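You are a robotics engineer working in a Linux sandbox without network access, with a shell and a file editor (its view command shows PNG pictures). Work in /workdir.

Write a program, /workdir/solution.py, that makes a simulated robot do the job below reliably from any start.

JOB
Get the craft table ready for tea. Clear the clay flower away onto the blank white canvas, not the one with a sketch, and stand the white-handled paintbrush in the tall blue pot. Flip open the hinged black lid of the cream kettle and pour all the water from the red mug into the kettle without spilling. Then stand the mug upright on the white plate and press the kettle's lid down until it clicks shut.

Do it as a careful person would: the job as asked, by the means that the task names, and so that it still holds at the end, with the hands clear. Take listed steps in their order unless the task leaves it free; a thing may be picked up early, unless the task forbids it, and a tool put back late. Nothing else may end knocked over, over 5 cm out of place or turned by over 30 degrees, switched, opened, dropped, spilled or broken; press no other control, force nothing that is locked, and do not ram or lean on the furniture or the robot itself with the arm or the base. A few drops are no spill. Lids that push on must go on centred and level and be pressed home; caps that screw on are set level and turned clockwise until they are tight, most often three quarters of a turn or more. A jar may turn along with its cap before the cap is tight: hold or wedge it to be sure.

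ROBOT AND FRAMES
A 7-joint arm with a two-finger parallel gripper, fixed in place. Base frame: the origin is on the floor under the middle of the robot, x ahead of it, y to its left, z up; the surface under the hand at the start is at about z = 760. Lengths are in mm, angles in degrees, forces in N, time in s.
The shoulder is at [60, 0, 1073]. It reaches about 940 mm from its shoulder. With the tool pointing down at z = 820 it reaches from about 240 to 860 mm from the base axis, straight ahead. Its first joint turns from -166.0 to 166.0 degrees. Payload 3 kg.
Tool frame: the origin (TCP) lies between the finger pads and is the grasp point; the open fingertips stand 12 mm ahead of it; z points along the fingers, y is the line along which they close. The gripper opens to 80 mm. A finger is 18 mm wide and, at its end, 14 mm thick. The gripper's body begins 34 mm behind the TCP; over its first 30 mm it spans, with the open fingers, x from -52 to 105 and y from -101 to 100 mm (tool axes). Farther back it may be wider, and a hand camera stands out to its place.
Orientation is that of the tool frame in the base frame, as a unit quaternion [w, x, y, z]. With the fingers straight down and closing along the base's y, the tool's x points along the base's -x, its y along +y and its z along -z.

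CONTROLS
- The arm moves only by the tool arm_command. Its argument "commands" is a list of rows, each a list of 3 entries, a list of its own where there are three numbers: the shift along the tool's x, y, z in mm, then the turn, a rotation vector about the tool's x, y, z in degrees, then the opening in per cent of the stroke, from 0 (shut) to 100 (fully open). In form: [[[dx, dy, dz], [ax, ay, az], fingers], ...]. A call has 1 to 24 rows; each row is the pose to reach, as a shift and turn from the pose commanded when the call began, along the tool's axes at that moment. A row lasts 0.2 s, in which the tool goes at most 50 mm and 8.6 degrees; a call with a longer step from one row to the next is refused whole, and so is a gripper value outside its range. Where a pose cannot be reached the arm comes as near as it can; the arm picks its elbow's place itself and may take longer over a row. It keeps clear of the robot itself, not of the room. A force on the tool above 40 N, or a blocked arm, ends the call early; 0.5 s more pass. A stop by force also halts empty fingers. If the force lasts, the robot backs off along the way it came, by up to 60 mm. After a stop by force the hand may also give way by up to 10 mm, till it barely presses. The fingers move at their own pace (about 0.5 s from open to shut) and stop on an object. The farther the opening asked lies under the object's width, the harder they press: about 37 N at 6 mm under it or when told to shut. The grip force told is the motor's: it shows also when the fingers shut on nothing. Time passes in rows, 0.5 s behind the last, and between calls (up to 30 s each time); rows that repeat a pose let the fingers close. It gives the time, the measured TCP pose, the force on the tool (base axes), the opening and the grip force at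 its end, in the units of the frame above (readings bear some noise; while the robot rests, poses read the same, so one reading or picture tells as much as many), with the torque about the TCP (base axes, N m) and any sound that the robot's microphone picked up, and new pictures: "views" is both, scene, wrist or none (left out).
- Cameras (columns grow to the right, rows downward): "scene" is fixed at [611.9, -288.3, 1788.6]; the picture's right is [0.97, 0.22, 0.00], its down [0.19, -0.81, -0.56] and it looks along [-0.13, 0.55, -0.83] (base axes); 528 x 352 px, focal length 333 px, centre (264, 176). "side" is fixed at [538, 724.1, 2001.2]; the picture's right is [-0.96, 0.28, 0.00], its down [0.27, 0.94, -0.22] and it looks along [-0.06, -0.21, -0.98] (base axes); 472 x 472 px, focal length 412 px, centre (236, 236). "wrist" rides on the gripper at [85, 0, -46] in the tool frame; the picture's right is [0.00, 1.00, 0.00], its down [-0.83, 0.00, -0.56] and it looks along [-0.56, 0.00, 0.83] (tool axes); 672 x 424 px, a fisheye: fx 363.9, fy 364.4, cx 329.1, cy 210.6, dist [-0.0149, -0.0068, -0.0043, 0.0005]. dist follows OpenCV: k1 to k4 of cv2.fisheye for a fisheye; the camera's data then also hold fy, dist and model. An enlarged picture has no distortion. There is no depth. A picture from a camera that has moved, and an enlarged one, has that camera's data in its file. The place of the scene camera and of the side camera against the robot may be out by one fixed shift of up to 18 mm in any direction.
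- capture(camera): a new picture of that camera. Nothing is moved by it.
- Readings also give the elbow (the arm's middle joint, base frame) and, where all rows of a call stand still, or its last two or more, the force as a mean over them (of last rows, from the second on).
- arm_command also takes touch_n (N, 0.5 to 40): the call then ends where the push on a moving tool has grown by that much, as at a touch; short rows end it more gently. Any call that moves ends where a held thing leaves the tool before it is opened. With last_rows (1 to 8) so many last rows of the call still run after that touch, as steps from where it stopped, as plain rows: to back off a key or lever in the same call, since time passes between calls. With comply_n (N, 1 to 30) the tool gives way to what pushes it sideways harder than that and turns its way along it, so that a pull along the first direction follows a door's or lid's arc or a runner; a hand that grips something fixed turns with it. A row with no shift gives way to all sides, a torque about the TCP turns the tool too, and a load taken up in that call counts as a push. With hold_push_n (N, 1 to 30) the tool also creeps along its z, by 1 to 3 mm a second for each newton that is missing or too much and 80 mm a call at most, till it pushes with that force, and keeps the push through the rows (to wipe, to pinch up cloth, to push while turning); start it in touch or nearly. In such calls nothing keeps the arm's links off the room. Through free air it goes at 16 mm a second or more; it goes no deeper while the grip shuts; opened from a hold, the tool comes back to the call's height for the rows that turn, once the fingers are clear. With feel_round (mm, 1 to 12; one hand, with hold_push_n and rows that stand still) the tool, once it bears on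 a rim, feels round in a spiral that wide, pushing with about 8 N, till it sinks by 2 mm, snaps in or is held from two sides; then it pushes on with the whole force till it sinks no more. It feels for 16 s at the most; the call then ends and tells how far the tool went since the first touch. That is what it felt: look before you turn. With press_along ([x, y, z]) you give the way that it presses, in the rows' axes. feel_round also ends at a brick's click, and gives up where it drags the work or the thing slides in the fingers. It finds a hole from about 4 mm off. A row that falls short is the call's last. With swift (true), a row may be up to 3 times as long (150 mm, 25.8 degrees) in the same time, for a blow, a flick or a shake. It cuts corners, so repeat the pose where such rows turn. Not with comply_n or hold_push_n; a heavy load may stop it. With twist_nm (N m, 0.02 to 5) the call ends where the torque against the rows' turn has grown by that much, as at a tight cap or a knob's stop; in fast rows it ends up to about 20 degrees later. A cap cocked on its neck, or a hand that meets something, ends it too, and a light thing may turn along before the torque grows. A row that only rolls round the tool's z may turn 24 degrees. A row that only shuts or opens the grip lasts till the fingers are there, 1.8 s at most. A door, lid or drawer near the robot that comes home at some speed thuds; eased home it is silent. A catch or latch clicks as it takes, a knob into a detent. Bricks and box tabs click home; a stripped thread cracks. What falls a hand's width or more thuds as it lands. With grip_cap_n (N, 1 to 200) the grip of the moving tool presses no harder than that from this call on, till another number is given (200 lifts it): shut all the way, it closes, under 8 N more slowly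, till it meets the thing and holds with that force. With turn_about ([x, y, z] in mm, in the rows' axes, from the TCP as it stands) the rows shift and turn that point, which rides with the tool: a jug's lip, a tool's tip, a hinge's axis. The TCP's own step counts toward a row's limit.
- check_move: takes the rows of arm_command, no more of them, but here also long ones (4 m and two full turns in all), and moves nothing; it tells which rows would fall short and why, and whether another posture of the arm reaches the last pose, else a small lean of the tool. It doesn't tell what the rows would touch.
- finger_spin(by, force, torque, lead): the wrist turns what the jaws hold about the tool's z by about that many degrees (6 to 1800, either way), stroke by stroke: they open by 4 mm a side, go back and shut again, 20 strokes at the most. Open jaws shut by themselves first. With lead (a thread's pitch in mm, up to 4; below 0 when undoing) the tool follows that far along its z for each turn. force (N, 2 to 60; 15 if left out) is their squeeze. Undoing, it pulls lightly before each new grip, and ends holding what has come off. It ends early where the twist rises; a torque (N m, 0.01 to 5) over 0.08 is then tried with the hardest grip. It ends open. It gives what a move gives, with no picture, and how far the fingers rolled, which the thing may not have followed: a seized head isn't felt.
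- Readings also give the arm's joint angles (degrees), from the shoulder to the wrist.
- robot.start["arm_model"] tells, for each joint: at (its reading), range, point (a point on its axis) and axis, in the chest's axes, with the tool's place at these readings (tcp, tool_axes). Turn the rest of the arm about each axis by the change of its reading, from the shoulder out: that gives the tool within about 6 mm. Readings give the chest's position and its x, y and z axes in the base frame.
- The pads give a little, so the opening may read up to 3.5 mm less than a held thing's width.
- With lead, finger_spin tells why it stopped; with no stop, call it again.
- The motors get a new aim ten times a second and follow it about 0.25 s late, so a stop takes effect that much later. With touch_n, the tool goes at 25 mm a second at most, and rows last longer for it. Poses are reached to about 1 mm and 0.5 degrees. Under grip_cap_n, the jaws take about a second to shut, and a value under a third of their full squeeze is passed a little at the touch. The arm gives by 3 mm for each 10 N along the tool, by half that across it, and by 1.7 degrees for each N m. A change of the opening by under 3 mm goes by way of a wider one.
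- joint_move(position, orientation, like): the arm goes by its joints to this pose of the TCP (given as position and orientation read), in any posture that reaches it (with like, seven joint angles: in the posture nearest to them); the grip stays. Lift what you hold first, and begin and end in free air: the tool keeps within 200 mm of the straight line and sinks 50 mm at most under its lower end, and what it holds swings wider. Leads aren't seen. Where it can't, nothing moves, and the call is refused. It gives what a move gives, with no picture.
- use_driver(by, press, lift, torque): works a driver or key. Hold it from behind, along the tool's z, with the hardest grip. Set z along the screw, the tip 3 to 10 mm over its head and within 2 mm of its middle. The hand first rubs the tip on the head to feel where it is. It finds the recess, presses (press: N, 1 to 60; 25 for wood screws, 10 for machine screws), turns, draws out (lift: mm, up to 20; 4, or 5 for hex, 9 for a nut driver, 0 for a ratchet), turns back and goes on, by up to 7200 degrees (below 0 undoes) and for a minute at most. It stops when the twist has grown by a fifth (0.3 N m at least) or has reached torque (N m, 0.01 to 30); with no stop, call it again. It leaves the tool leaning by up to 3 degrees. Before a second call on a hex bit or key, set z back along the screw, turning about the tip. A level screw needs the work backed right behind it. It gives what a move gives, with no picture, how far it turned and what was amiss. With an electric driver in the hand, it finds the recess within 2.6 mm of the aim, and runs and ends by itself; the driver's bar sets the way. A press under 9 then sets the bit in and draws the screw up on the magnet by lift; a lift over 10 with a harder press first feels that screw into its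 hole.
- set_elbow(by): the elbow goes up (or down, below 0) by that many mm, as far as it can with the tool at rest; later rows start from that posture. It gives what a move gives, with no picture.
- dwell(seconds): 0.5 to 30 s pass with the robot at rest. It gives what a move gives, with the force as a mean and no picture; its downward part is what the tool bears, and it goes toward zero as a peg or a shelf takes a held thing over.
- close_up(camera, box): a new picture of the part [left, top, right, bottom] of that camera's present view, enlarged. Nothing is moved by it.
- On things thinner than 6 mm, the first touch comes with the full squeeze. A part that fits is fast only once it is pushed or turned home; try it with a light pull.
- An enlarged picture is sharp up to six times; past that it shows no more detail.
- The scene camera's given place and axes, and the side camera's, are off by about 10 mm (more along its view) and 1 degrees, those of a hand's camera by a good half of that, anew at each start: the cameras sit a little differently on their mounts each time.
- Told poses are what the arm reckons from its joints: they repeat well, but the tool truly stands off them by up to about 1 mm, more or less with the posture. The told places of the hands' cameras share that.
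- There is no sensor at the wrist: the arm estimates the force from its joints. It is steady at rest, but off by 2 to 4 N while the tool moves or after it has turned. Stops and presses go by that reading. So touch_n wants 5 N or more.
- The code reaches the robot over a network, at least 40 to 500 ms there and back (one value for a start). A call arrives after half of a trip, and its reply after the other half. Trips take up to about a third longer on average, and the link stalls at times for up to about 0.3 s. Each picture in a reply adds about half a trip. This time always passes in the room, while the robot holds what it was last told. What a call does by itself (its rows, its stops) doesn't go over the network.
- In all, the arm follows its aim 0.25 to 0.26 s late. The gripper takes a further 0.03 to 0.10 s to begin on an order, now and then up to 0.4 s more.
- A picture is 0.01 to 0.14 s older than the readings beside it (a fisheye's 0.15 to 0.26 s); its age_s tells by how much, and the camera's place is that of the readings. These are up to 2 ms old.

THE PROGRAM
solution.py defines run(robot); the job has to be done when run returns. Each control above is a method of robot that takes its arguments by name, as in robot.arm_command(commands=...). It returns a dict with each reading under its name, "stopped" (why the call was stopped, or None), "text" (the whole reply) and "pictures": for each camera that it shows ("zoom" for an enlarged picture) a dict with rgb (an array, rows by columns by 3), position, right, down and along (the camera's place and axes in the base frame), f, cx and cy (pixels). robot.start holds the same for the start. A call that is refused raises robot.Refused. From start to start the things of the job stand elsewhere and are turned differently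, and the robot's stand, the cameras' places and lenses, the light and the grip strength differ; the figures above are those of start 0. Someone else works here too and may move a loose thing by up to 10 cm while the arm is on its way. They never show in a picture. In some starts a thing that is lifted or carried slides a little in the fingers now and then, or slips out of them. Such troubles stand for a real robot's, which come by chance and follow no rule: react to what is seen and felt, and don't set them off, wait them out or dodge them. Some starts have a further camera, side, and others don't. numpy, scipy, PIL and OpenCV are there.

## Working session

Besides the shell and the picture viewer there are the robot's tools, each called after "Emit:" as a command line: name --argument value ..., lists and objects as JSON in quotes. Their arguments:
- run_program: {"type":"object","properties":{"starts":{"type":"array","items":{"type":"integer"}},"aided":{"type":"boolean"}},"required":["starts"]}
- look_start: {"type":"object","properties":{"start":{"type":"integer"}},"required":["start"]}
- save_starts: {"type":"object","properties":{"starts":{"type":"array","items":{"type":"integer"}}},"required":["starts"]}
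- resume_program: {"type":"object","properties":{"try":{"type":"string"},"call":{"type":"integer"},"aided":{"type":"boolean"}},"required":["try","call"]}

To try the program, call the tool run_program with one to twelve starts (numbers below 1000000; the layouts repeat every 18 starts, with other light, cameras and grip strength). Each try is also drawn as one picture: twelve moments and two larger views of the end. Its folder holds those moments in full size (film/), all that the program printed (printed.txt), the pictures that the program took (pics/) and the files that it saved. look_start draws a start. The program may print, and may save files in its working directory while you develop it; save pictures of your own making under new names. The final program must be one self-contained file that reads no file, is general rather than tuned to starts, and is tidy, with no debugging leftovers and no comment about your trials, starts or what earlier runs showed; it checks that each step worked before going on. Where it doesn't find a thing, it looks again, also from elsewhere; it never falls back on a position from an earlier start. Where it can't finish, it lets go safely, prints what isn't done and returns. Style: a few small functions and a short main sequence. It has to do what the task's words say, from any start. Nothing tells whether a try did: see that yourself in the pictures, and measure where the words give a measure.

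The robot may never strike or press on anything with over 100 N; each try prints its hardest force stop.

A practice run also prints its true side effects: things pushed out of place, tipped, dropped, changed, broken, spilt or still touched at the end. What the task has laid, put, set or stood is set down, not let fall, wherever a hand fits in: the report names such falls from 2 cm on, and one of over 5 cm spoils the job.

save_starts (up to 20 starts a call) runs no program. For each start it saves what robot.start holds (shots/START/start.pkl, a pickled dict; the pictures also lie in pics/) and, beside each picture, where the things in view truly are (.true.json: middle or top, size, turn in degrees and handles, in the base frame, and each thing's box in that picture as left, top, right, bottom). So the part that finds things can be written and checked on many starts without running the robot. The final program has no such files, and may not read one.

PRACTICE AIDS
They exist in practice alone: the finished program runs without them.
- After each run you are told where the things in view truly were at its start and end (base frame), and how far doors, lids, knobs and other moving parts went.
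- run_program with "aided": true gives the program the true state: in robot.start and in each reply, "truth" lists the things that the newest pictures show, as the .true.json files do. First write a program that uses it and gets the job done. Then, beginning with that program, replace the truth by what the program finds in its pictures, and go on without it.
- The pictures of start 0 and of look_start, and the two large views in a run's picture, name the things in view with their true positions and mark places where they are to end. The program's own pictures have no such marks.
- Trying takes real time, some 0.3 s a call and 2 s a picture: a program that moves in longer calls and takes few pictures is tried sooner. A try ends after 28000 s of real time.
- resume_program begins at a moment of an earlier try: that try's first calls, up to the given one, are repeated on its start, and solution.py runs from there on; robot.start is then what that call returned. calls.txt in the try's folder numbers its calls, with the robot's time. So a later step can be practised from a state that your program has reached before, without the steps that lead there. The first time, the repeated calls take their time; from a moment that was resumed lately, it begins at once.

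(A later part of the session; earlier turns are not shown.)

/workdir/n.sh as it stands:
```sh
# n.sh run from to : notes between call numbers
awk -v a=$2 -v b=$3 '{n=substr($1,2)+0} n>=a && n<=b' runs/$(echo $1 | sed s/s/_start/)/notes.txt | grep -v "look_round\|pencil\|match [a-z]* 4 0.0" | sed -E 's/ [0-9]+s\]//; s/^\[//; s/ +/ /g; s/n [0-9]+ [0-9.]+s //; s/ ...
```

Emit:
run_program --starts '[68,56,64,65,58,61,67,69,59,71,55,66]' --aided true

```text
start 68: the program ran to its end; ended at 664 s after 378 calls; force stops 0; side effects: none; picture: runs/018_start68/film.png
truly, at the start (base frame, mm): clay flower middle [699.0, 331.0, 789.0], turned -180.0 degrees; blank canvas middle [660.0, 2.0, 768.0], turned -25.0 degrees; flat paintbrush middle [566.0, 269.0, 772.0], turned -141.0 degrees; brush pot top [931.0, 38.0, 764.0], turned 97.0 degrees; kettle lid middle [326.0, 363.0, 959.0], turned to -0.0 degrees (shut 0.0, open 82.0); mug middle [458.0, 110.0, 807.0], turned 114.0 degrees; kettle middle [327.0, 391.0, 858.0], turned 88.0 degrees; side plate middle [338.0, 775.0, 770.0], turned 47.0 degrees
truly, at the end (base frame, mm): clay flower middle [637.0, -4.0, 794.0], turned -135.0 degrees; blank canvas middle [660.0, 2.0, 768.0], turned -25.0 degrees; flat paintbrush middle [942.0, 20.0, 845.0], turned -54.0 degrees; brush pot top [931.0, 38.0, 764.0], turned 97.0 degrees; kettle lid middle [328.0, 362.0, 959.0], turned to -0.0 degrees (shut 0.0, open 82.0); mug middle [351.0, 764.0, 814.0], turned -29.0 degrees; kettle middle [329.0, 390.0, 858.0], turned 89.0 degrees; side plate middle [338.0, 775.0, 770.0], turned 47.0 degrees; kettle switch middle [426.0, 413.0, 782.0], turned to 0.0 degrees (shut 0.0, open 14.0)
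truly, parts that move: kettle lid turns from 0 (shut) to 82 (open) degrees: -0 at the start, -0 to 82 on the way, -0 at the end; kettle switch turns from 0 (shut) to 14 (open) degrees: -0 at the start, -0 to -0 on the way, 0 at the end; silver bottle flip lid turns from 0 (shut) to 150 (open) degrees: -0 at the start, -0 to -0 on the way, -0 at the end; dryer switch turns from -10 (shut) to 10 (open) degrees: -10 at the start, -10 to -10 on the way, -10 at the end; ivory bottle flip lid turns from 0 (shut) to 150 (open) degrees: -0 at the start, -0 to -0 on the way, -0 at the end; dryer heat dial turns from -50 (shut) to 50 (open) degrees: -50 at the start, -50 to -50 on the way, -50 at the end; stone taupe bottle flip lid turns from 0 (shut) to 150 (open) degrees: -0 at the start, -0 to -0 on the way, -0 at the end; slate grey bottle flip lid turns from 0 (shut) to 150 (open) degrees: 0 at the start, 0 to 0 on the way, 0 at the end
Setback while trying to stand the mug on the white plate: what is held has turned in the fingers

start 56: the program ran to its end; ended at 648 s after 415 calls; force stops 0; side effects: none; picture: runs/018_start56/film.png
truly, at the start (base frame, mm): clay flower middle [750.0, 381.0, 789.0], turned 180.0 degrees; blank canvas middle [725.0, 30.0, 768.0], turned -102.0 degrees; flat paintbrush middle [611.0, 362.0, 772.0], turned 51.0 degrees; brush pot top [890.0, 74.0, 764.0], turned 48.0 degrees; kettle lid middle [393.0, 418.0, 959.0], turned to -0.0 degrees (shut 0.0, open 82.0); mug middle [480.0, 183.0, 807.0], turned -106.0 degrees; kettle middle [393.0, 446.0, 858.0], turned 93.0 degrees; side plate middle [474.0, 725.0, 770.0], turned -63.0 degrees
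truly, at the end (base frame, mm): clay flower middle [703.0, 25.0, 794.0], turned 164.0 degrees; blank canvas middle [725.0, 30.0, 768.0], turned -102.0 degrees; flat paintbrush middle [902.0, 56.0, 845.0], turned -46.0 degrees; brush pot top [890.0, 74.0, 764.0], turned 48.0 degrees; kettle lid middle [396.0, 417.0, 959.0], turned to -0.0 degrees (shut 0.0, open 82.0); mug middle [470.0, 710.0, 814.0], turned -102.0 degrees; kettle middle [394.0, 445.0, 858.0], turned 94.0 degrees; side plate middle [474.0, 725.0, 770.0], turned -63.0 degrees; kettle switch middle [488.0, 476.0, 782.0], turned to 0.0 degrees (shut 0.0, open 14.0); water pot middle [693.0, 634.0, 800.0], turned 180.0 degrees; tea biscuit middle [725.0, 788.0, 792.0], turned 177.0 degrees; tea biscuit middle [732.0, 772.0, 790.0], turned 177.0 degrees; grape middle [741.0, 741.0, 785.0], turned 180.0 degrees; grape middle [755.0, 733.0, 799.0], turned 180.0 degrees; grape middle [775.0, 742.0, 822.0], turned 180.0 degrees; grape middle [768.0, 716.0, 807.0], turned 180.0 degrees
truly, parts that move: kettle lid turns from 0 (shut) to 82 (open) degrees: -0 at the start, -0 to 82 on the way, -0 at the end; kettle switch turns from 0 (shut) to 14 (open) degrees: -0 at the start, -0 to -0 on the way, 0 at the end; dryer switch turns from -10 (shut) to 10 (open) degrees: -10 at the start, -10 to -10 on the way, -10 at the end; silver bottle flip lid turns from 0 (shut) to 150 (open) degrees: -0 at the start, -0 to -0 on the way, -0 at the end; dryer heat dial turns from -50 (shut) to 50 (open) degrees: -50 at the start, -50 to -50 on the way, -50 at the end; ivory bottle flip lid turns from 0 (shut) to 150 (open) degrees: -0 at the start, -0 to -0 on the way, -0 at the end; stone taupe bottle flip lid turns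 from 0 (shut) to 150 (open) degrees: -0 at the start, -0 to -0 on the way, -0 at the end
Setback while trying to pour the water from the red mug into the kettle: stopped in row 2: the held thing left the tool; the commanded pose is now the measured one

start 64: the program ran to its end; ended at 713 s after 413 calls; force stops 0; side effects: none; picture: runs/018_start64/film.png
truly, at the start (base frame, mm): clay flower middle [699.0, 231.0, 789.0], turned -180.0 degrees; blank canvas middle [704.0, -94.0, 768.0], turned 7.0 degrees; flat paintbrush middle [569.0, 147.0, 772.0], turned 142.0 degrees; brush pot top [966.0, -21.0, 764.0], turned -172.0 degrees; kettle lid middle [317.0, 185.0, 959.0], turned to -0.0 degrees (shut 0.0, open 82.0); mug middle [462.0, -25.0, 807.0], turned 33.0 degrees; kettle middle [295.0, 203.0, 858.0], turned 141.0 degrees; side plate middle [305.0, 569.0, 770.0], turned 171.0 degrees
truly, at the end (base frame, mm): clay flower middle [683.0, -102.0, 794.0], turned -150.0 degrees; blank canvas middle [704.0, -94.0, 768.0], turned 7.0 degrees; flat paintbrush middle [984.0, -33.0, 846.0], turned -33.0 degrees; brush pot top [966.0, -21.0, 764.0], turned -172.0 degrees; kettle lid middle [331.0, 197.0, 959.0], turned to -0.0 degrees (shut 0.0, open 82.0); mug middle [303.0, 545.0, 814.0], turned -99.0 degrees; kettle middle [307.0, 212.0, 858.0], turned 149.0 degrees; side plate middle [305.0, 569.0, 770.0], turned 171.0 degrees; kettle switch middle [335.0, 307.0, 782.0], turned to 0.0 degrees (shut 0.0, open 14.0)
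truly, parts that move: kettle lid turns from 0 (shut) to 82 (open) degrees: -0 at the start, -0 to 81.8 on the way, -0 at the end; kettle switch turns from 0 (shut) to 14 (open) degrees: -0 at the start, -0 to -0 on the way, 0 at the end; silver bottle flip lid turns from 0 (shut) to 150 (open) degrees: -0 at the start, -0 to -0 on the way, -0 at the end; ivory bottle flip lid turns from 0 (shut) to 150 (open) degrees: -0 at the start, -0 to -0 on the way, -0 at the end; stone taupe bottle flip lid turns from 0 (shut) to 150 (open) degrees: -0 at the start, -0 to -0 on the way, -0 at the end; dryer switch turns from -10 (shut) to 10 (open) degrees: -10 at the start, -10 to -10 on the way, -10 at the end; dryer heat dial turns from -50 (shut) to 50 (open) degrees: -50 at the start, -50 to -50 on the way, -50 at the end; slate grey bottle flip lid turns from 0 (shut) to 150 (open) degrees: 0 at the start, 0 to 0 on the way, 0 at the end
Setback while trying to stand the white-handled paintbrush in the blue pot: the brush did not come to rest
Setback while trying to stand the white-handled paintbrush in the blue pot: the brush did not come to rest
Setback while trying to pour the water from the red mug into the kettle: what is held has turned in the fingers
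Setback while trying to stand the mug on the white plate: what is held has turned in the fingers

start 65: the program ran to its end; ended at 727 s after 406 calls; force stops 0; side effects: none; picture: runs/018_start65/film.png
truly, at the start (base frame, mm): clay flower middle [750.0, 481.0, 789.0], turned 180.0 degrees; blank canvas middle [745.0, 171.0, 768.0], turned 9.0 degrees; flat paintbrush middle [589.0, 393.0, 772.0], turned 75.0 degrees; brush pot top [938.0, 165.0, 764.0], turned 116.0 degrees; kettle lid middle [331.0, 562.0, 959.0], turned to -0.0 degrees (shut 0.0, open 82.0); mug middle [293.0, 241.0, 807.0], turned -83.0 degrees; kettle middle [359.0, 560.0, 858.0], turned -4.0 degrees; side plate middle [432.0, 807.0, 770.0], turned -34.0 degrees
truly, at the end (base frame, mm): clay flower middle [723.0, 173.0, 794.0], turned 150.0 degrees; blank canvas middle [745.0, 171.0, 768.0], turned 9.0 degrees; flat paintbrush middle [954.0, 151.0, 845.0], turned -31.0 degrees; brush pot top [938.0, 165.0, 764.0], turned 116.0 degrees; kettle lid middle [331.0, 562.0, 959.0], turned to -0.0 degrees (shut 0.0, open 82.0); mug middle [399.0, 816.0, 814.0], turned 151.0 degrees; kettle middle [359.0, 560.0, 858.0], turned -4.0 degrees; side plate middle [432.0, 807.0, 770.0], turned -34.0 degrees; kettle switch middle [377.0, 462.0, 782.0], turned to 0.0 degrees (shut 0.0, open 14.0); water pot middle [693.0, 734.0, 800.0], turned 180.0 degrees
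truly, parts that move: kettle lid turns from 0 (shut) to 82 (open) degrees: -0 at the start, -0 to 82 on the way, -0 at the end; kettle switch turns from 0 (shut) to 14 (open) degrees: -0 at the start, -0 to -0 on the way, 0 at the end; dryer switch turns from -10 (shut) to 10 (open) degrees: -10 at the start, -10 to -10 on the way, -10 at the end; dryer heat dial turns from -50 (shut) to 50 (open) degrees: -50 at the start, -50 to -50 on the way, -50 at the end; silver bottle flip lid turns from 0 (shut) to 150 (open) degrees: -0 at the start, -0 to -0 on the way, -0 at the end; ivory bottle flip lid turns from 0 (shut) to 150 (open) degrees: -0 at the start, -0 to -0 on the way, -0 at the end; stone taupe bottle flip lid turns from 0 (shut) to 150 (open) degrees: -0 at the start, -0 to -0 on the way, -0 at the end; slate grey bottle flip lid turns from 0 (shut) to 150 (open) degrees: 0 at the start, 0 to 0 on the way, 0 at the end

start 58: the program ran to its end; ended at 575 s after 351 calls; force stops 0; side effects: none; picture: runs/018_start58/film.png
truly, at the start (base frame, mm): clay flower middle [700.0, 331.0, 789.0], turned 180.0 degrees; blank canvas middle [676.0, -15.0, 768.0], turned 166.0 degrees; flat paintbrush middle [532.0, 286.0, 772.0], turned -96.0 degrees; brush pot top [958.0, 5.0, 764.0], turned 98.0 degrees; kettle lid middle [329.0, 359.0, 959.0], turned to -0.0 degrees (shut 0.0, open 82.0); mug middle [359.0, 107.0, 807.0], turned -161.0 degrees; kettle middle [337.0, 332.0, 858.0], turned -71.0 degrees; side plate middle [407.0, 656.0, 770.0], turned -165.0 degrees
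truly, at the end (base frame, mm): clay flower middle [653.0, -18.0, 794.0], turned -150.0 degrees; blank canvas middle [676.0, -15.0, 768.0], turned 166.0 degrees; flat paintbrush middle [941.0, 25.0, 852.0], turned 131.0 degrees; brush pot top [958.0, 5.0, 764.0], turned 98.0 degrees; kettle lid middle [328.0, 358.0, 959.0], turned to -0.0 degrees (shut 0.0, open 82.0); mug middle [395.0, 665.0, 814.0], turned 147.0 degrees; kettle middle [337.0, 332.0, 858.0], turned -71.0 degrees; side plate middle [407.0, 656.0, 770.0], turned -165.0 degrees; water pot middle [643.0, 584.0, 800.0], turned 180.0 degrees; tea biscuit middle [675.0, 738.0, 792.0], turned 177.0 degrees; tea biscuit middle [682.0, 722.0, 790.0], turned 177.0 degrees; grape middle [691.0, 691.0, 785.0], turned 180.0 degrees; grape middle [705.0, 683.0, 799.0], turned 180.0 degrees; grape middle [718.0, 666.0, 807.0], turned 180.0 degrees; grape middle [725.0, 692.0, 822.0], turned 180.0 degrees; grape middle [715.0, 699.0, 806.0], turned 180.0 degrees
truly, parts that move: kettle lid turns from 0 (shut) to 82 (open) degrees: -0 at the start, -0 to 82 on the way, -0 at the end; silver bottle flip lid turns from 0 (shut) to 150 (open) degrees: -0 at the start, -0 to -0 on the way, -0 at the end; dryer switch turns from -10 (shut) to 10 (open) degrees: -10 at the start, -10 to -10 on the way, -10 at the end; ivory bottle flip lid turns from 0 (shut) to 150 (open) degrees: -0 at the start, -0 to -0 on the way, -0 at the end; dryer heat dial turns from -50 (shut) to 50 (open) degrees: -50 at the start, -50 to -50 on the way, -50 at the end; stone taupe bottle flip lid turns from 0 (shut) to 150 (open) degrees: -0 at the start, -0 to -0 on the way, -0 at the end; kettle switch turns from 0 (shut) to 14 (open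) degrees: -0 at the start, -0 to -0 on the way, 0 at the end

start 61: the program ran to its end; ended at 672 s after 366 calls; force stops 0; side effects: none; picture: runs/018_start61/film.png
truly, at the start (base frame, mm): clay flower middle [699.0, 231.0, 789.0], turned 180.0 degrees; blank canvas middle [671.0, -108.0, 768.0], turned -146.0 degrees; flat paintbrush middle [543.0, 259.0, 772.0], turned -72.0 degrees; brush pot top [945.0, -92.0, 764.0], turned -125.0 degrees; kettle lid middle [281.0, 306.0, 959.0], turned to -0.0 degrees (shut 0.0, open 82.0); mug middle [454.0, 79.0, 807.0], turned 152.0 degrees; kettle middle [308.0, 308.0, 858.0], turned 5.0 degrees; side plate middle [430.0, 612.0, 770.0], turned -108.0 degrees; red paint dish middle [450.0, -180.0, 773.0], turned 180.0 degrees
truly, at the end (base frame, mm): clay flower middle [647.0, -110.0, 794.0], turned -165.0 degrees; blank canvas middle [671.0, -108.0, 768.0], turned -146.0 degrees; flat paintbrush middle [942.0, -113.0, 845.0], turned -92.0 degrees; brush pot top [945.0, -92.0, 764.0], turned -125.0 degrees; kettle lid middle [280.0, 306.0, 959.0], turned to -0.0 degrees (shut 0.0, open 82.0); mug middle [434.0, 627.0, 814.0], turned 87.0 degrees; kettle middle [308.0, 308.0, 858.0], turned 5.0 degrees; side plate middle [430.0, 612.0, 770.0], turned -108.0 degrees; water pot middle [643.0, 484.0, 800.0], turned 180.0 degrees; tea biscuit middle [675.0, 638.0, 792.0], turned 177.0 degrees; tea biscuit middle [682.0, 622.0, 790.0], turned 177.0 degrees; grape middle [691.0, 591.0, 785.0], turned 180.0 degrees; grape middle [705.0, 583.0, 799.0], turned 180.0 degrees; tea biscuit middle [693.0, 645.0, 789.0], turned 177.0 degrees; grape middle [725.0, 592.0, 822.0], turned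 180.0 degrees; grape middle [714.0, 599.0, 806.0], turned 180.0 degrees
truly, parts that move: kettle lid turns from 0 (shut) to 82 (open) degrees: -0 at the start, -0 to 81.8 on the way, -0 at the end; silver bottle flip lid turns from 0 (shut) to 150 (open) degrees: -0 at the start, -0 to -0 on the way, -0 at the end; ivory bottle flip lid turns from 0 (shut) to 150 (open) degrees: -0 at the start, -0 to -0 on the way, -0 at the end; stone taupe bottle flip lid turns from 0 (shut) to 150 (open) degrees: -0 at the start, -0 to -0 on the way, -0 at the end; dryer switch turns from -10 (shut) to 10 (open) degrees: -10 at the start, -10 to -10 on the way, -10 at the end; dryer heat dial turns from -50 (shut) to 50 (open) degrees: -50 at the start, -50 to -50 on the way, -50 at the end; right table drawer slides from 0 (shut) to 330 (open) mm: 0 at the start, 0 to 0 on the way, 0 at the end; kettle switch turns from 0 (shut) to 14 (open) degrees: -0 at the start, -0 to -0 on the way, 0 at the end

start 67: the program ran to its end; ended at 649 s after 366 calls; force stops 0; side effects: none; picture: runs/018_start67/film.png
truly, at the start (base frame, mm): clay flower middle [700.0, 331.0, 789.0], turned 180.0 degrees; blank canvas middle [607.0, -2.0, 768.0], turned -102.0 degrees; flat paintbrush middle [584.0, 256.0, 772.0], turned -7.0 degrees; brush pot top [942.0, 60.0, 764.0], turned 148.0 degrees; kettle lid middle [378.0, 426.0, 959.0], turned to -0.0 degrees (shut 0.0, open 82.0); mug middle [304.0, 163.0, 807.0], turned 100.0 degrees; kettle middle [405.0, 421.0, 858.0], turned -9.0 degrees; side plate middle [317.0, 821.0, 770.0], turned 91.0 degrees
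truly, at the end (base frame, mm): clay flower middle [585.0, -9.0, 794.0], turned -135.0 degrees; blank canvas middle [607.0, -2.0, 768.0], turned -102.0 degrees; flat paintbrush middle [934.0, 85.0, 853.0], turned 112.0 degrees; brush pot top [942.0, 60.0, 764.0], turned 148.0 degrees; kettle lid middle [378.0, 426.0, 959.0], turned to -0.0 degrees (shut 0.0, open 82.0); mug middle [333.0, 819.0, 814.0], turned -12.0 degrees; kettle middle [405.0, 421.0, 858.0], turned -9.0 degrees; side plate middle [317.0, 821.0, 770.0], turned 91.0 degrees
truly, parts that move: kettle lid turns from 0 (shut) to 82 (open) degrees: -0 at the start, -0 to 81.8 on the way, -0 at the end; kettle switch turns from 0 (shut) to 14 (open) degrees: -0 at the start, -0 to -0 on the way, 0 at the end; silver bottle flip lid turns from 0 (shut) to 150 (open) degrees: -0 at the start, -0 to -0 on the way, -0 at the end; dryer switch turns from -10 (shut) to 10 (open) degrees: -10 at the start, -10 to -10 on the way, -10 at the end; ivory bottle flip lid turns from 0 (shut) to 150 (open) degrees: -0 at the start, -0 to -0 on the way, -0 at the end; dryer heat dial turns from -50 (shut) to 50 (open) degrees: -50 at the start, -50 to -50 on the way, -50 at the end; stone taupe bottle flip lid turns from 0 (shut) to 150 (open) degrees: -0 at the start, -0 to -0 on the way, -0 at the end; slate grey bottle flip lid turns from 0 (shut) to 150 (open) degrees: 0 at the start, 0 to 0 on the way, 0 at the end

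start 69: the program ran to its end; ended at 928 s after 477 calls; force stops 0; side effects: none; picture: runs/018_start69/film.png
truly, at the start (base frame, mm): clay flower middle [749.0, 381.0, 789.0], turned -180.0 degrees; blank canvas middle [654.0, 52.0, 768.0], turned 104.0 degrees; flat paintbrush middle [645.0, 345.0, 772.0], turned 108.0 degrees; brush pot top [962.0, 35.0, 764.0], turned 164.0 degrees; kettle lid middle [380.0, 437.0, 959.0], turned to -0.0 degrees (shut 0.0, open 82.0); mug middle [465.0, 113.0, 807.0], turned -63.0 degrees; kettle middle [352.0, 443.0, 858.0], turned 169.0 degrees; side plate middle [349.0, 790.0, 770.0], turned 133.0 degrees
truly, at the end (base frame, mm): clay flower middle [630.0, 55.0, 794.0], turned 166.0 degrees; blank canvas middle [654.0, 52.0, 768.0], turned 104.0 degrees; flat paintbrush middle [962.0, 33.0, 857.0], turned -67.0 degrees; brush pot top [962.0, 35.0, 764.0], turned 164.0 degrees; kettle lid middle [380.0, 437.0, 959.0], turned to -0.0 degrees (shut 0.0, open 82.0); mug middle [371.0, 780.0, 814.0], turned 20.0 degrees; kettle middle [353.0, 442.0, 858.0], turned 170.0 degrees; side plate middle [349.0, 790.0, 770.0], turned 133.0 degrees; kettle switch middle [347.0, 542.0, 782.0], turned to 0.0 degrees (shut 0.0, open 14.0)
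truly, parts that move: kettle lid turns from 0 (shut) to 82 (open) degrees: -0 at the start, -0 to 82 on the way, -0 at the end; kettle switch turns from 0 (shut) to 14 (open) degrees: -0 at the start, -0 to -0 on the way, 0 at the end; dryer switch turns from -10 (shut) to 10 (open) degrees: -10 at the start, -10 to -10 on the way, -10 at the end; silver bottle flip lid turns from 0 (shut) to 150 (open) degrees: -0 at the start, -0 to -0 on the way, -0 at the end; dryer heat dial turns from -50 (shut) to 50 (open) degrees: -50 at the start, -50 to -50 on the way, -50 at the end; ivory bottle flip lid turns from 0 (shut) to 150 (open) degrees: -0 at the start, -0 to -0 on the way, -0 at the end; stone taupe bottle flip lid turns from 0 (shut) to 150 (open) degrees: -0 at the start, -0 to -0 on the way, -0 at the end; raw sienna bottle flip lid turns from 0 (shut) to 150 (open) degrees: 0 at the start, 0 to 0 on the way, 0 at the end
Setback while trying to lay the clay flower on the blank canvas: stopped in row 6: the held thing left the tool; the commanded pose is now the measured one
Setback while trying to lay the clay flower on the blank canvas: stopped in row 5: the held thing left the tool; the commanded pose is now the measured one
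Setback while trying to stand the mug on the white plate: what is held has turned in the fingers

start 59: the program ran to its end; ended at 640 s after 367 calls; force stops 0; side effects: none; picture: runs/018_start59/film.png
truly, at the start (base frame, mm): clay flower middle [699.0, 331.0, 789.0], turned -180.0 degrees; blank canvas middle [683.0, -5.0, 768.0], turned 6.0 degrees; flat paintbrush middle [555.0, 203.0, 772.0], turned 62.0 degrees; brush pot top [967.0, 34.0, 764.0], turned 115.0 degrees; kettle lid middle [343.0, 424.0, 959.0], turned to -0.0 degrees (shut 0.0, open 82.0); mug middle [379.0, 83.0, 807.0], turned -173.0 degrees; kettle middle [315.0, 418.0, 858.0], turned -168.0 degrees; side plate middle [320.0, 779.0, 770.0], turned -46.0 degrees
truly, at the end (base frame, mm): clay flower middle [664.0, -7.0, 794.0], turned 119.0 degrees; blank canvas middle [683.0, -5.0, 768.0], turned 6.0 degrees; flat paintbrush middle [967.0, 36.0, 857.0], turned 29.0 degrees; brush pot top [967.0, 34.0, 764.0], turned 115.0 degrees; kettle lid middle [340.0, 423.0, 959.0], turned to -0.0 degrees (shut 0.0, open 82.0); mug middle [316.0, 762.0, 814.0], turned -168.0 degrees; kettle middle [313.0, 418.0, 858.0], turned -169.0 degrees; side plate middle [320.0, 779.0, 770.0], turned -46.0 degrees; kettle switch middle [272.0, 509.0, 782.0], turned to 0.0 degrees (shut 0.0, open 14.0)
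truly, parts that move: kettle lid turns from 0 (shut) to 82 (open) degrees: -0 at the start, -0 to 82 on the way, -0 at the end; kettle switch turns from 0 (shut) to 14 (open) degrees: -0 at the start, -0 to -0 on the way, 0 at the end; silver bottle flip lid turns from 0 (shut) to 150 (open) degrees: -0 at the start, -0 to -0 on the way, -0 at the end; dryer switch turns from -10 (shut) to 10 (open) degrees: -10 at the start, -10 to -10 on the way, -10 at the end; ivory bottle flip lid turns from 0 (shut) to 150 (open) degrees: -0 at the start, -0 to -0 on the way, -0 at the end; dryer heat dial turns from -50 (shut) to 50 (open) degrees: -50 at the start, -50 to -50 on the way, -50 at the end; stone taupe bottle flip lid turns from 0 (shut) to 150 (open) degrees: -0 at the start, -0 to -0 on the way, -0 at the end; right table drawer slides from 0 (shut) to 330 (open) mm: 0 at the start, 0 to 0 on the way, 0 at the end

start 71: the program ran to its end; ended at 667 s after 372 calls; force stops 0; side effects: none; picture: runs/018_start71/film.png
truly, at the start (base frame, mm): clay flower middle [835.0, -296.0, 789.0], turned 135.0 degrees; blank canvas middle [557.0, -494.0, 768.0], turned 134.0 degrees; flat paintbrush middle [734.0, -220.0, 772.0], turned -64.0 degrees; brush pot top [680.0, -611.0, 764.0], turned -174.0 degrees; kettle lid middle [545.0, -36.0, 959.0], turned to -0.0 degrees (shut 0.0, open 82.0); mug middle [438.0, -199.0, 807.0], turned -142.0 degrees; kettle middle [527.0, -14.0, 858.0], turned 129.0 degrees; side plate middle [759.0, 151.0, 770.0], turned -103.0 degrees
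truly, at the end (base frame, mm): clay flower middle [541.0, -478.0, 794.0], turned 149.0 degrees; blank canvas middle [557.0, -494.0, 768.0], turned 134.0 degrees; flat paintbrush middle [677.0, -632.0, 845.0], turned -94.0 degrees; brush pot top [680.0, -611.0, 764.0], turned -174.0 degrees; kettle lid middle [545.0, -35.0, 959.0], turned to -0.0 degrees (shut 0.0, open 82.0); mug middle [769.0, 136.0, 814.0], turned -66.0 degrees; kettle middle [527.0, -14.0, 858.0], turned 129.0 degrees; side plate middle [759.0, 151.0, 770.0], turned -102.0 degrees; kettle switch middle [587.0, 66.0, 782.0], turned to 0.0 degrees (shut 0.0, open 14.0); water pot middle [974.0, -77.0, 800.0], turned 135.0 degrees
truly, parts that move: kettle lid turns from 0 (shut) to 82 (open) degrees: -0 at the start, -0 to 82 on the way, -0 at the end; kettle switch turns from 0 (shut) to 14 (open) degrees: -0 at the start, -0 to -0 on the way, 0 at the end; dryer switch turns from -10 (shut) to 10 (open) degrees: -10 at the start, -10 to -10 on the way, -10 at the end; silver bottle flip lid turns from 0 (shut) to 150 (open) degrees: -0 at the start, -0 to -0 on the way, -0 at the end; ivory bottle flip lid turns from 0 (shut) to 150 (open) degrees: -0 at the start, -0 to -0 on the way, -0 at the end; stone taupe bottle flip lid turns from 0 (shut) to 150 (open) degrees: -0 at the start, -0 to -0 on the way, -0 at the end; dryer heat dial turns from -50 (shut) to 50 (open) degrees: -50 at the start, -50 to -50 on the way, -50 at the end; raw sienna bottle flip lid turns from 0 (shut) to 150 (open) degrees: 0 at the start, 0 to 0 on the way, 0 at the end
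Setback while trying to stand the mug on the white plate: what is held has turned in the fingers

start 55: the program ran to its end; ended at 787 s after 413 calls; force stops 0; side effects: none; picture: runs/018_start55/film.png
truly, at the start (base frame, mm): clay flower middle [699.0, 381.0, 789.0], turned -180.0 degrees; blank canvas middle [694.0, 51.0, 768.0], turned -91.0 degrees; flat paintbrush middle [587.0, 343.0, 772.0], turned -101.0 degrees; brush pot top [903.0, 101.0, 764.0], turned -7.0 degrees; kettle lid middle [364.0, 449.0, 959.0], turned to -0.0 degrees (shut 0.0, open 82.0); mug middle [343.0, 248.0, 807.0], turned -64.0 degrees; kettle middle [336.0, 450.0, 858.0], turned -180.0 degrees; side plate middle [400.0, 754.0, 770.0], turned 47.0 degrees
truly, at the end (base frame, mm): clay flower middle [672.0, 46.0, 794.0], turned -135.0 degrees; blank canvas middle [694.0, 51.0, 768.0], turned -91.0 degrees; flat paintbrush middle [920.0, 89.0, 845.0], turned -33.0 degrees; kettle lid middle [366.0, 449.0, 959.0], turned to -0.0 degrees (shut 0.0, open 82.0); mug middle [393.0, 720.0, 814.0], turned -74.0 degrees; kettle middle [338.0, 450.0, 858.0], turned 179.0 degrees; side plate middle [400.0, 754.0, 770.0], turned 47.0 degrees; kettle switch middle [316.0, 547.0, 782.0], turned to 0.0 degrees (shut 0.0, open 14.0); water pot middle [643.0, 634.0, 800.0], turned -180.0 degrees; tea biscuit middle [674.0, 788.0, 792.0], turned 177.0 degrees; tea biscuit middle [681.0, 773.0, 790.0], turned 177.0 degrees; grape middle [691.0, 741.0, 785.0], turned -180.0 degrees; grape middle [704.0, 733.0, 799.0], turned -180.0 degrees; tea biscuit middle [693.0, 796.0, 789.0], turned 177.0 degrees; grape middle [725.0, 742.0, 822.0], turned -180.0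 degrees; grape middle [717.0, 717.0, 807.0], turned -180.0 degrees
truly, parts that move: kettle lid turns from 0 (shut) to 82 (open) degrees: -0 at the start, -0 to 81.9 on the way, -0 at the end; kettle switch turns from 0 (shut) to 14 (open) degrees: -0 at the start, -0 to -0 on the way, 0 at the end; silver bottle flip lid turns from 0 (shut) to 150 (open) degrees: -0 at the start, -0 to -0 on the way, -0 at the end; dryer switch turns from -10 (shut) to 10 (open) degrees: -10 at the start, -10 to -10 on the way, -10 at the end; dryer heat dial turns from -50 (shut) to 50 (open) degrees: -50 at the start, -50 to -50 on the way, -50 at the end; ivory bottle flip lid turns from 0 (shut) to 150 (open) degrees: -0 at the start, -0 to -0 on the way, -0 at the end; stone taupe bottle flip lid turns from 0 (shut) to 150 (open) degrees: -0 at the start, -0 to -0 on the way, -0 at the end; right table drawer slides from 0 (shut) to 330 (open) mm: 0 at the start, 0 to 0 on the way, 0 at the end
Setback while trying to stand the white-handled paintbrush in the blue pot: the fingers missed the brush

start 66: the program ran to its end; ended at 645 s after 387 calls; force stops 0; side effects: none; picture: runs/018_start66/film.png
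truly, at the start (base frame, mm): clay flower middle [699.0, 381.0, 789.0], turned -180.0 degrees; blank canvas middle [600.0, 29.0, 768.0], turned -90.0 degrees; flat paintbrush middle [536.0, 457.0, 772.0], turned 99.0 degrees; brush pot top [972.0, 76.0, 764.0], turned 7.0 degrees; kettle lid middle [313.0, 411.0, 959.0], turned to -0.0 degrees (shut 0.0, open 82.0); mug middle [399.0, 166.0, 807.0], turned -18.0 degrees; kettle middle [341.0, 417.0, 858.0], turned 13.0 degrees; side plate middle [436.0, 716.0, 770.0], turned -79.0 degrees
truly, at the end (base frame, mm): clay flower middle [579.0, 22.0, 794.0], turned -119.0 degrees; blank canvas middle [600.0, 29.0, 768.0], turned -90.0 degrees; flat paintbrush middle [951.0, 93.0, 852.0], turned 145.0 degrees; brush pot top [972.0, 76.0, 764.0], turned 7.0 degrees; kettle lid middle [314.0, 411.0, 959.0], turned to -0.0 degrees (shut 0.0, open 82.0); mug middle [453.0, 712.0, 814.0], turned 62.0 degrees; kettle middle [342.0, 417.0, 858.0], turned 12.0 degrees; side plate middle [436.0, 716.0, 770.0], turned -79.0 degrees; water pot middle [643.0, 634.0, 800.0], turned -180.0 degrees; tea biscuit middle [674.0, 788.0, 792.0], turned 177.0 degrees; tea biscuit middle [681.0, 773.0, 790.0], turned 177.0 degrees; grape middle [691.0, 741.0, 785.0], turned -180.0 degrees; grape middle [704.0, 733.0, 799.0], turned -180.0 degrees; grape middle [717.0, 717.0, 807.0], turned -180.0 degrees; grape middle [725.0, 742.0, 822.0], turned -180.0 degrees; grape middle [714.0, 749.0, 806.0], turned -180.0 degrees
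truly, parts that move: kettle lid turns from 0 (shut) to 82 (open) degrees: -0 at the start, -0 to 81.8 on the way, -0 at the end; silver bottle flip lid turns from 0 (shut) to 150 (open) degrees: -0 at the start, -0 to -0 on the way, -0 at the end; kettle switch turns from 0 (shut) to 14 (open) degrees: -0 at the start, -0 to -0 on the way, 0 at the end; dryer switch turns from -10 (shut) to 10 (open) degrees: -10 at the start, -10 to -10 on the way, -10 at the end; dryer heat dial turns from -50 (shut) to 50 (open) degrees: -50 at the start, -50 to -50 on the way, -50 at the end; ivory bottle flip lid turns from 0 (shut) to 150 (open) degrees: -0 at the start, -0 to -0 on the way, -0 at the end; stone taupe bottle flip lid turns from 0 (shut) to 150 (open) degrees: -0 at the start, -0 to -0 on the way, -0 at the end; raw sienna bottle flip lid turns from 0 (shut) to 150 (open) degrees: 0 at the start, 0 to 0 on the way, 0 at the end
Setback while trying to pour the water from the red mug into the kettle: the mug turned in the fingers and was not tipped far enough
```

```bash
cd /workdir; for s in 64 69; do echo == $s; grep -vE "match|look_round|pencil|mount|stock" runs/018_start$s/notes.txt | sed -E 's/ [0-9]+s\]//; s/^\[//; s/ +/ /g; s/n [0-9]+ [0-9.]+s //; s/stopped in //; s/\.0([],) ])/\1/g; s/, /,/g' | tr -d "'" | cut -c1-125; done
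```

```text
== 64
45 ===== w True
93 plan flower pick_up pref 4.2 effort 6 twist -3 lean 15 sw 0 [704. 231. 791.]
101 arm {touch_n: 6} z 787 w 80 F [-2,0,2.4] row 14: touch 
103 arm {grip_cap_n: 25} z 788.3 w 72.9 F [-2.4,0.8,1.1] 
106 INHAND flower [ 7.5 -0.1 -3.2] tilt 0 z 841 w 72.9
108 plan canvas put_on pref 0.3 effort 0 twist 53 lean 15 sw - [687. -98. 788.]
114 arm {touch_n: 6} z 792.6 w 72.9 F [-0.8,1.1,1.4] row 14: touch 
119 ===== clear_flower True
134 potted False
150 plan pot take_brush pref 0.7 effort 0.8 twist -32 lean 60 sw -35 [ 620. 9. 1210.]
150 plan pot take_brush pref 1.1 effort 1.7 twist -32 lean 62 sw -35 [ 620. 7. 1210.]
150 plan pot take_brush pref 2.5 effort 4.6 twist -32 lean 64 sw -35 [ 620. 4. 1210.]
150 plan pot take_brush pref 0.5 effort 159.9 twist 11 lean 90 sw 35 [ 620. -24. 1210.]
151 plan brush pick_up pref 10.4 effort 7.3 twist 126 lean -10 sw -70 [559. 155. 781.]
159 arm {touch_n: 6} z 781 w 32 F [-0.7,0.4,2.3] row 13: touch 
161 arm {grip_cap_n: 200} z 782.5 w 5.9 F [0.1,0,1.5] 
164 INHAND brush [11.4 -0.7 14.5] tilt 1 z 818 w 5.9
166 plan pot stand_brush pref 2.5 effort 4.6 twist -32 lean 64 sw -35 [ 620. 5. 1210.]
168 REFUSED joint_move it found no way there; nothing moved
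171 INHAND brush [11.5 1.4 16.2] tilt 32 z 1022 w 5.9
173 brush in hand turned 6; tilt est 36 true 32
176 brush in hand turned 6; tilt est 80 true 76
177 arm {touch_n: 6} z 950.9 w 5.9 F [0.7,-2.1,0] row 10: the arm was blocked (upper arm on something outside 
178 arm {touch_n: 8} z 949.2 w 5.9 F [-0.2,0.3,0.1] row 3: the arm was blocked (upper arm on something outside) 
178 SETBACK the brush did not come to rest
181 plan pot stand_brush pref 2.5 effort 4.6 twist -32 lean 64 sw -35 [ 620. 5. 1210.]
183 REFUSED joint_move it found no way there; nothing moved
187 brush in hand turned 6; tilt est 36 true 32
190 brush in hand turned 6; tilt est 80 true 76
191 arm {touch_n: 6} z 943.8 w 5.9 F [0.7,-0.4,-1.6] row 11: the arm was blocked (upper arm on something outside 
192 arm {touch_n: 8} z 932.3 w 5.9 F [0.4,0.4,1.6] row 7: the arm was blocked (upper arm on something outside) 
192 SETBACK the brush did not come to rest
195 plan pot stand_brush pref 2.5 effort 4.6 twist -32 lean 64 sw -35 [ 620. 5. 1210.]
197 REFUSED joint_move it found no way there; nothing moved
201 brush in hand turned 6; tilt est 36 true 33
204 brush in hand turned 6; tilt est 80 true 76
205 arm {touch_n: 6} z 940.5 w 5.9 F [0.1,2.2,-3.8] row 12: the arm was blocked (upper arm on something outside 
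206 arm {touch_n: 8} z 873.4 w 5.9 F [-0.5,-0.8,3] row 20: touch 
207 TRUTH flat paintbrush [985,-31,855] -32 -> [984,-33,846] -33 tilt 61 
208 TRUTH kettle lid [319,189,959] None -> [279,267,970] None tilt None -0.0
208 TRUTH kettle [297,205,858] 145 -> [279,245,868] 156 tilt 24 
209 TRUTH kettle lid [279,267,970] None -> [329,198,959] None tilt None -0.0
209 TRUTH kettle [279,245,868] 156 -> [304,211,858] 152 tilt 0 
224 potted True
224 ===== stand_brush True
231 TRUTH kettle switch [337,293,782] None -> [328,308,782] None tilt None 0.0
241 plan kettle take_knob pref -3 effort 8.8 twist 106 lean -29 sw 0 [ 238. 247. 1098.]
249 arm {grip_cap_n: 18} z 985 w 23 F [-0.4,-2.7,0.3] 
250 TRUTH kettle lid [329,198,959] None -> [327,199,973] None tilt None 14.4
251 arm {grip_cap_n: 5} z 1003.5 w 23.4 F [2,-3,0.4] 
252 TRUTH kettle lid [327,199,973] None -> [285,221,1016] None tilt None 81.7
269 ===== open_lid True
301 plan plate take_mug pref 0.3 effort 0 twist 50 lean 22 sw 0 [340. 582. 844.]
301 plan kettle take_mug pref 4.2 effort 3 twist 92 lean -92 sw 0 [ 377. 200. 1124.]
301 plan plate take_mug pref 0.3 effort 0 twist 50 lean 30 sw 0 [340. 582. 849.]
301 plan kettle take_mug pref 4.2 effort 0.6 twist 91 lean -84 sw 0 [ 374. 204. 1122.]
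301 plan plate take_mug pref 0.3 effort 0 twist 67 lean 22 sw 0 [277. 546. 844.]
301 plan kettle take_mug pref 4.5 effort 14.2 twist 26 lean -92 sw 35 [ 299. 200. 1124.]
301 plan plate take_mug pref 0.3 effort 0 twist 67 lean 30 sw 0 [277. 546. 849.]
301 plan kettle take_mug pref 4.5 effort 3.8 twist 92 lean -84 sw 35 [ 310. 167. 1122.]
302 plan mug pick_up pref 7.2 effort 2.9 twist 173 lean 30 sw 0 [452. 1. 843.]
312 arm {grip_cap_n: 200} z 840.3 w 6.2 F [-3.1,-0.6,-2.1] 
315 INHAND mug [27.4 24.2 22.9] tilt 2 z 856 w 6.2
317 plan kettle pour_water pref 4.2 effort 3.3 twist 91 lean -84 sw - [ 376. 203. 1123.]
318 INHAND mug [27.6 23.3 27.7] tilt 4 z 1172 w 6.2
322 mug in hand turned 8; tilt est 8 true 4
322 SETBACK what is held has turned in the fingers
325 plan kettle pour_water pref 4.2 effort 15.8 twist 82 lean -92 sw - [ 377. 196. 1123.]
327 INHAND mug [26.4 24.3 31.1] tilt 2 z 1172 w 6.2
328 INHAND mug [26. 23.2 34. ] tilt 1 z 1114 w 5.9
330 mug in hand turned 14; tilt est 6 true 1
332 INHAND mug [23.8 22.5 37.1] tilt 51 z 1095 w 5.9
338 mug in hand turned 14; tilt est 108 true 110
341 INHAND mug [21.6 22.4 39. ] tilt 6 z 1128 w 5.5
341 ===== pour_water True
342 plan plate put_on pref 0.3 effort 0 twist 51 lean 22 sw 0 [341. 583. 846.]
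347 mug in hand turned 18; tilt est 10 true 6
347 SETBACK what is held has turned in the fingers
350 plan plate put_on pref 0.1 effort 0 twist -23 lean 12 sw 0 [328. 539. 852.]
353 INHAND mug [23.7 23.3 40. ] tilt 4 z 942 w 5.5
355 mug in hand turned 18; tilt est 0 true 4
357 arm {touch_n: 6} z 859.7 w 5.5 F [2.1,-0.2,-2.5] row 12: touch 
358 TRUTH mug [305,547,817] -99 -> [303,545,814] -99 tilt 0 
362 ===== stand_mug True
379 plan kettle take_knob pref -3 effort 9.5 twist 124 lean 13 sw 0 [ 358. 182. 1057.]
387 arm {grip_cap_n: 7} z 1037.9 w 23.4 F [1.2,1.8,2.6] 
388 TRUTH kettle lid [284,221,1016] None -> [312,203,996] None tilt None 39.5
388 TRUTH kettle [303,212,858] 153 -> [299,211,859] 155 tilt 0 
388 TRUTH kettle switch [326,308,782] None -> [317,309,784] None tilt None 0.0
389 TRUTH kettle lid [312,203,996] None -> [329,197,965] None tilt None 5.6
389 TRUTH kettle [299,211,859] 155 -> [306,212,858] 150 tilt 0 
389 TRUTH kettle switch [317,309,784] None -> [333,308,783] None tilt None 0.0
390 TRUTH kettle lid [329,197,965] None -> [331,197,959] None tilt None 0.1
390 arm {touch_n: 12} z 981.2 w 23.8 F [4.3,0.5,-0.4] row 9: touch click
407 ===== shut_lid True
407 END
408 plan mug run pref 0 effort 0 twist 147 lean -20 sw 0 [ 253. 533. 1046.]
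== 69
45 ===== w True
93 plan flower pick_up pref 4 effort 4.9 twist -12 lean 10 sw 0 [754. 383. 786.]
103 arm {grip_cap_n: 25} z 785.9 w 76 F [0.7,-1.2,3.5] 
106 INHAND flower [ 4.4 -0.9 -4.2] tilt 1 z 837 w 76.0
107 INHAND flower [ 47.2 2. 132.4] tilt 0 z 785 w 37.8
107 arm {} z 923.7 w 37.8 F [0.2,-2.1,-0.1] row 6: the held thing left the tool 
144 plan flower pick_up pref 0.5 effort 7.4 twist 49 lean 20 sw 0 [696. 376. 782.]
152 arm {touch_n: 6} z 782.8 w 79.7 F [-1.2,-2.1,1.7] row 13: touch 
154 arm {grip_cap_n: 25} z 784.3 w 69.1 F [-0.6,-1.3,0.3] 
157 INHAND flower [18.6 -0.4 41.3] tilt 0 z 785 w 33.2
157 arm {} z 830.1 w 33.2 F [-0.8,-1.8,0.5] row 5: the held thing left the tool 
194 plan flower pick_up pref 4.2 effort 4.3 twist -14 lean 5 sw 0 [699. 367. 786.]
204 arm {grip_cap_n: 25} z 783.3 w 76 F [-1.7,-1.9,0.1] 
207 INHAND flower [ 4.5 -1.3 -2.2] tilt 0 z 838 w 76.0
209 plan canvas put_on pref 0 effort 0 twist -5 lean 5 sw - [637. 56. 788.]
210 INHAND flower [ 8.1 -1. -3.3] tilt 1 z 1001 w 73.2
214 arm {touch_n: 6} z 793 w 73.2 F [-1.1,-2.6,-0.5] row 14: touch 
219 ===== clear_flower True
234 potted False
250 plan pot take_brush pref 0.4 effort 2.6 twist -43 lean 60 sw 0 [ 618. 53. 1210.]
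250 plan pot take_brush pref 0.8 effort 5.6 twist -43 lean 70 sw 35 [ 617. 56. 1210.]
250 plan pot take_brush pref 1.2 effort 14.8 twist -43 lean 72 sw 35 [ 618. 52. 1210.]
250 plan pot take_brush pref 2.6 effort 41.4 twist -42 lean 74 sw 35 [ 618. 48. 1210.]
251 plan brush pick_up pref 8.7 effort 0.3 twist 79 lean -20 sw -70 [640. 360. 781.]
259 arm {touch_n: 6} z 782.7 w 31.6 F [-1.6,-1.1,-0.4] row 13: touch 
261 arm {grip_cap_n: 200} z 783.7 w 5.9 F [-1.1,-1.6,-0.7] 
264 INHAND brush [10.8 0.1 16.3] tilt 1 z 819 w 5.9
266 plan pot stand_brush pref 0.8 effort 3.6 twist -43 lean 70 sw 35 [ 617. 56. 1210.]
271 brush in hand turned 0; tilt est 40 true 40
274 brush in hand turned 1; tilt est 91 true 90
275 arm {touch_n: 6} z 873 w 5.9 F [-1.4,1.1,0.8] row 24: touch 
293 potted True
293 ===== stand_brush True
310 plan kettle take_knob pref -4.3 effort 0 twist 108 lean -49 sw 0 [ 257. 461. 1082.]
318 arm {grip_cap_n: 18} z 985.3 w 22.9 F [0.9,-0.5,0.8] 
319 TRUTH kettle lid [380,437,959] None -> [378,437,973] None tilt None 14.3
320 arm {grip_cap_n: 5} z 1002.8 w 23.6 F [-0.3,-2.1,1] 
321 TRUTH kettle lid [378,437,973] None -> [361,441,1002] None tilt None 47.7
322 TRUTH kettle lid [361,441,1002] None -> [332,446,1016] None tilt None 80.8
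339 ===== open_lid True
370 plan plate take_mug pref 3.6 effort 239.2 twist 47 lean 22 sw 70 [394. 786. 844.]
370 plan kettle take_mug pref 4.2 effort 0 twist 74 lean -92 sw 0 [ 427. 443. 1124.]
370 plan plate take_mug pref 3.7 effort 6.1 twist 60 lean 30 sw 70 [370. 793. 849.]
370 plan kettle take_mug pref 4.2 effort 0 twist 74 lean -84 sw 0 [ 425. 447. 1122.]
370 plan plate take_mug pref 0.7 effort 1 twist 78 lean 22 sw 35 [327. 759. 844.]
370 plan kettle take_mug pref 4.5 effort 0.6 twist 166 lean -92 sw 35 [ 419. 411. 1124.]
370 plan plate take_mug pref 0.7 effort 13.4 twist 78 lean 30 sw 35 [327. 759. 849.]
370 plan kettle take_mug pref 4.5 effort 1.3 twist 29 lean -84 sw 35 [ 350. 433. 1122.]
371 plan mug pick_up pref 6.9 effort 4 twist 81 lean 22 sw 0 [420. 124. 838.]
381 arm {grip_cap_n: 200} z 835.7 w 5.9 F [-1,-0.5,-1.1] 
384 INHAND mug [ 25.2 -41.9 21.1] tilt 2 z 857 w 5.9
386 plan kettle pour_water pref 4.2 effort 2.3 twist 156 lean -92 sw - [ 415. 408. 1124.]
392 mug in hand turned 4; tilt est 4 true 3
400 mug in hand turned 4; tilt est 110 true 111
403 ===== pour_water True
404 plan plate put_on pref 0.7 effort 1.4 twist 78 lean 22 sw 35 [327. 760. 842.]
407 INHAND mug [ 21.7 -42.6 25.6] tilt 8 z 947 w 5.0
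409 mug in hand turned 12; tilt est 12 true 8
409 SETBACK what is held has turned in the fingers
412 plan plate put_on pref 2.9 effort 2.6 twist 111 lean 10 sw 35 [356. 738. 839.]
417 mug in hand turned 12; tilt est 0 true 4
418 INHAND mug [ 20.5 -43.3 27.8] tilt 2 z 903 w 4.7
420 arm {touch_n: 6} z 844.6 w 4.7 F [-0.4,-0.2,-0.9] row 12: touch 
426 ===== stand_mug True
443 plan kettle take_knob pref -4.3 effort 0 twist 123 lean 13 sw 0 [ 410. 432. 1057.]
451 arm {grip_cap_n: 7} z 1036.1 w 23.2 F [-0.7,0.4,1] 
452 TRUTH kettle lid [330,446,1016] None -> [364,440,998] None tilt None 42.9
453 TRUTH kettle lid [364,440,998] None -> [380,437,964] None tilt None 5.0
454 TRUTH kettle lid [380,437,964] None -> [380,437,959] None tilt None 0.0
454 arm {touch_n: 12} z 983.1 w 23.2 F [-0.2,-1.7,0.5] row 8: touch click
471 ===== shut_lid True
471 END
472 plan mug run pref 0 effort 0 twist 148 lean -20 sw 0 [ 305. 738. 1045.]
```

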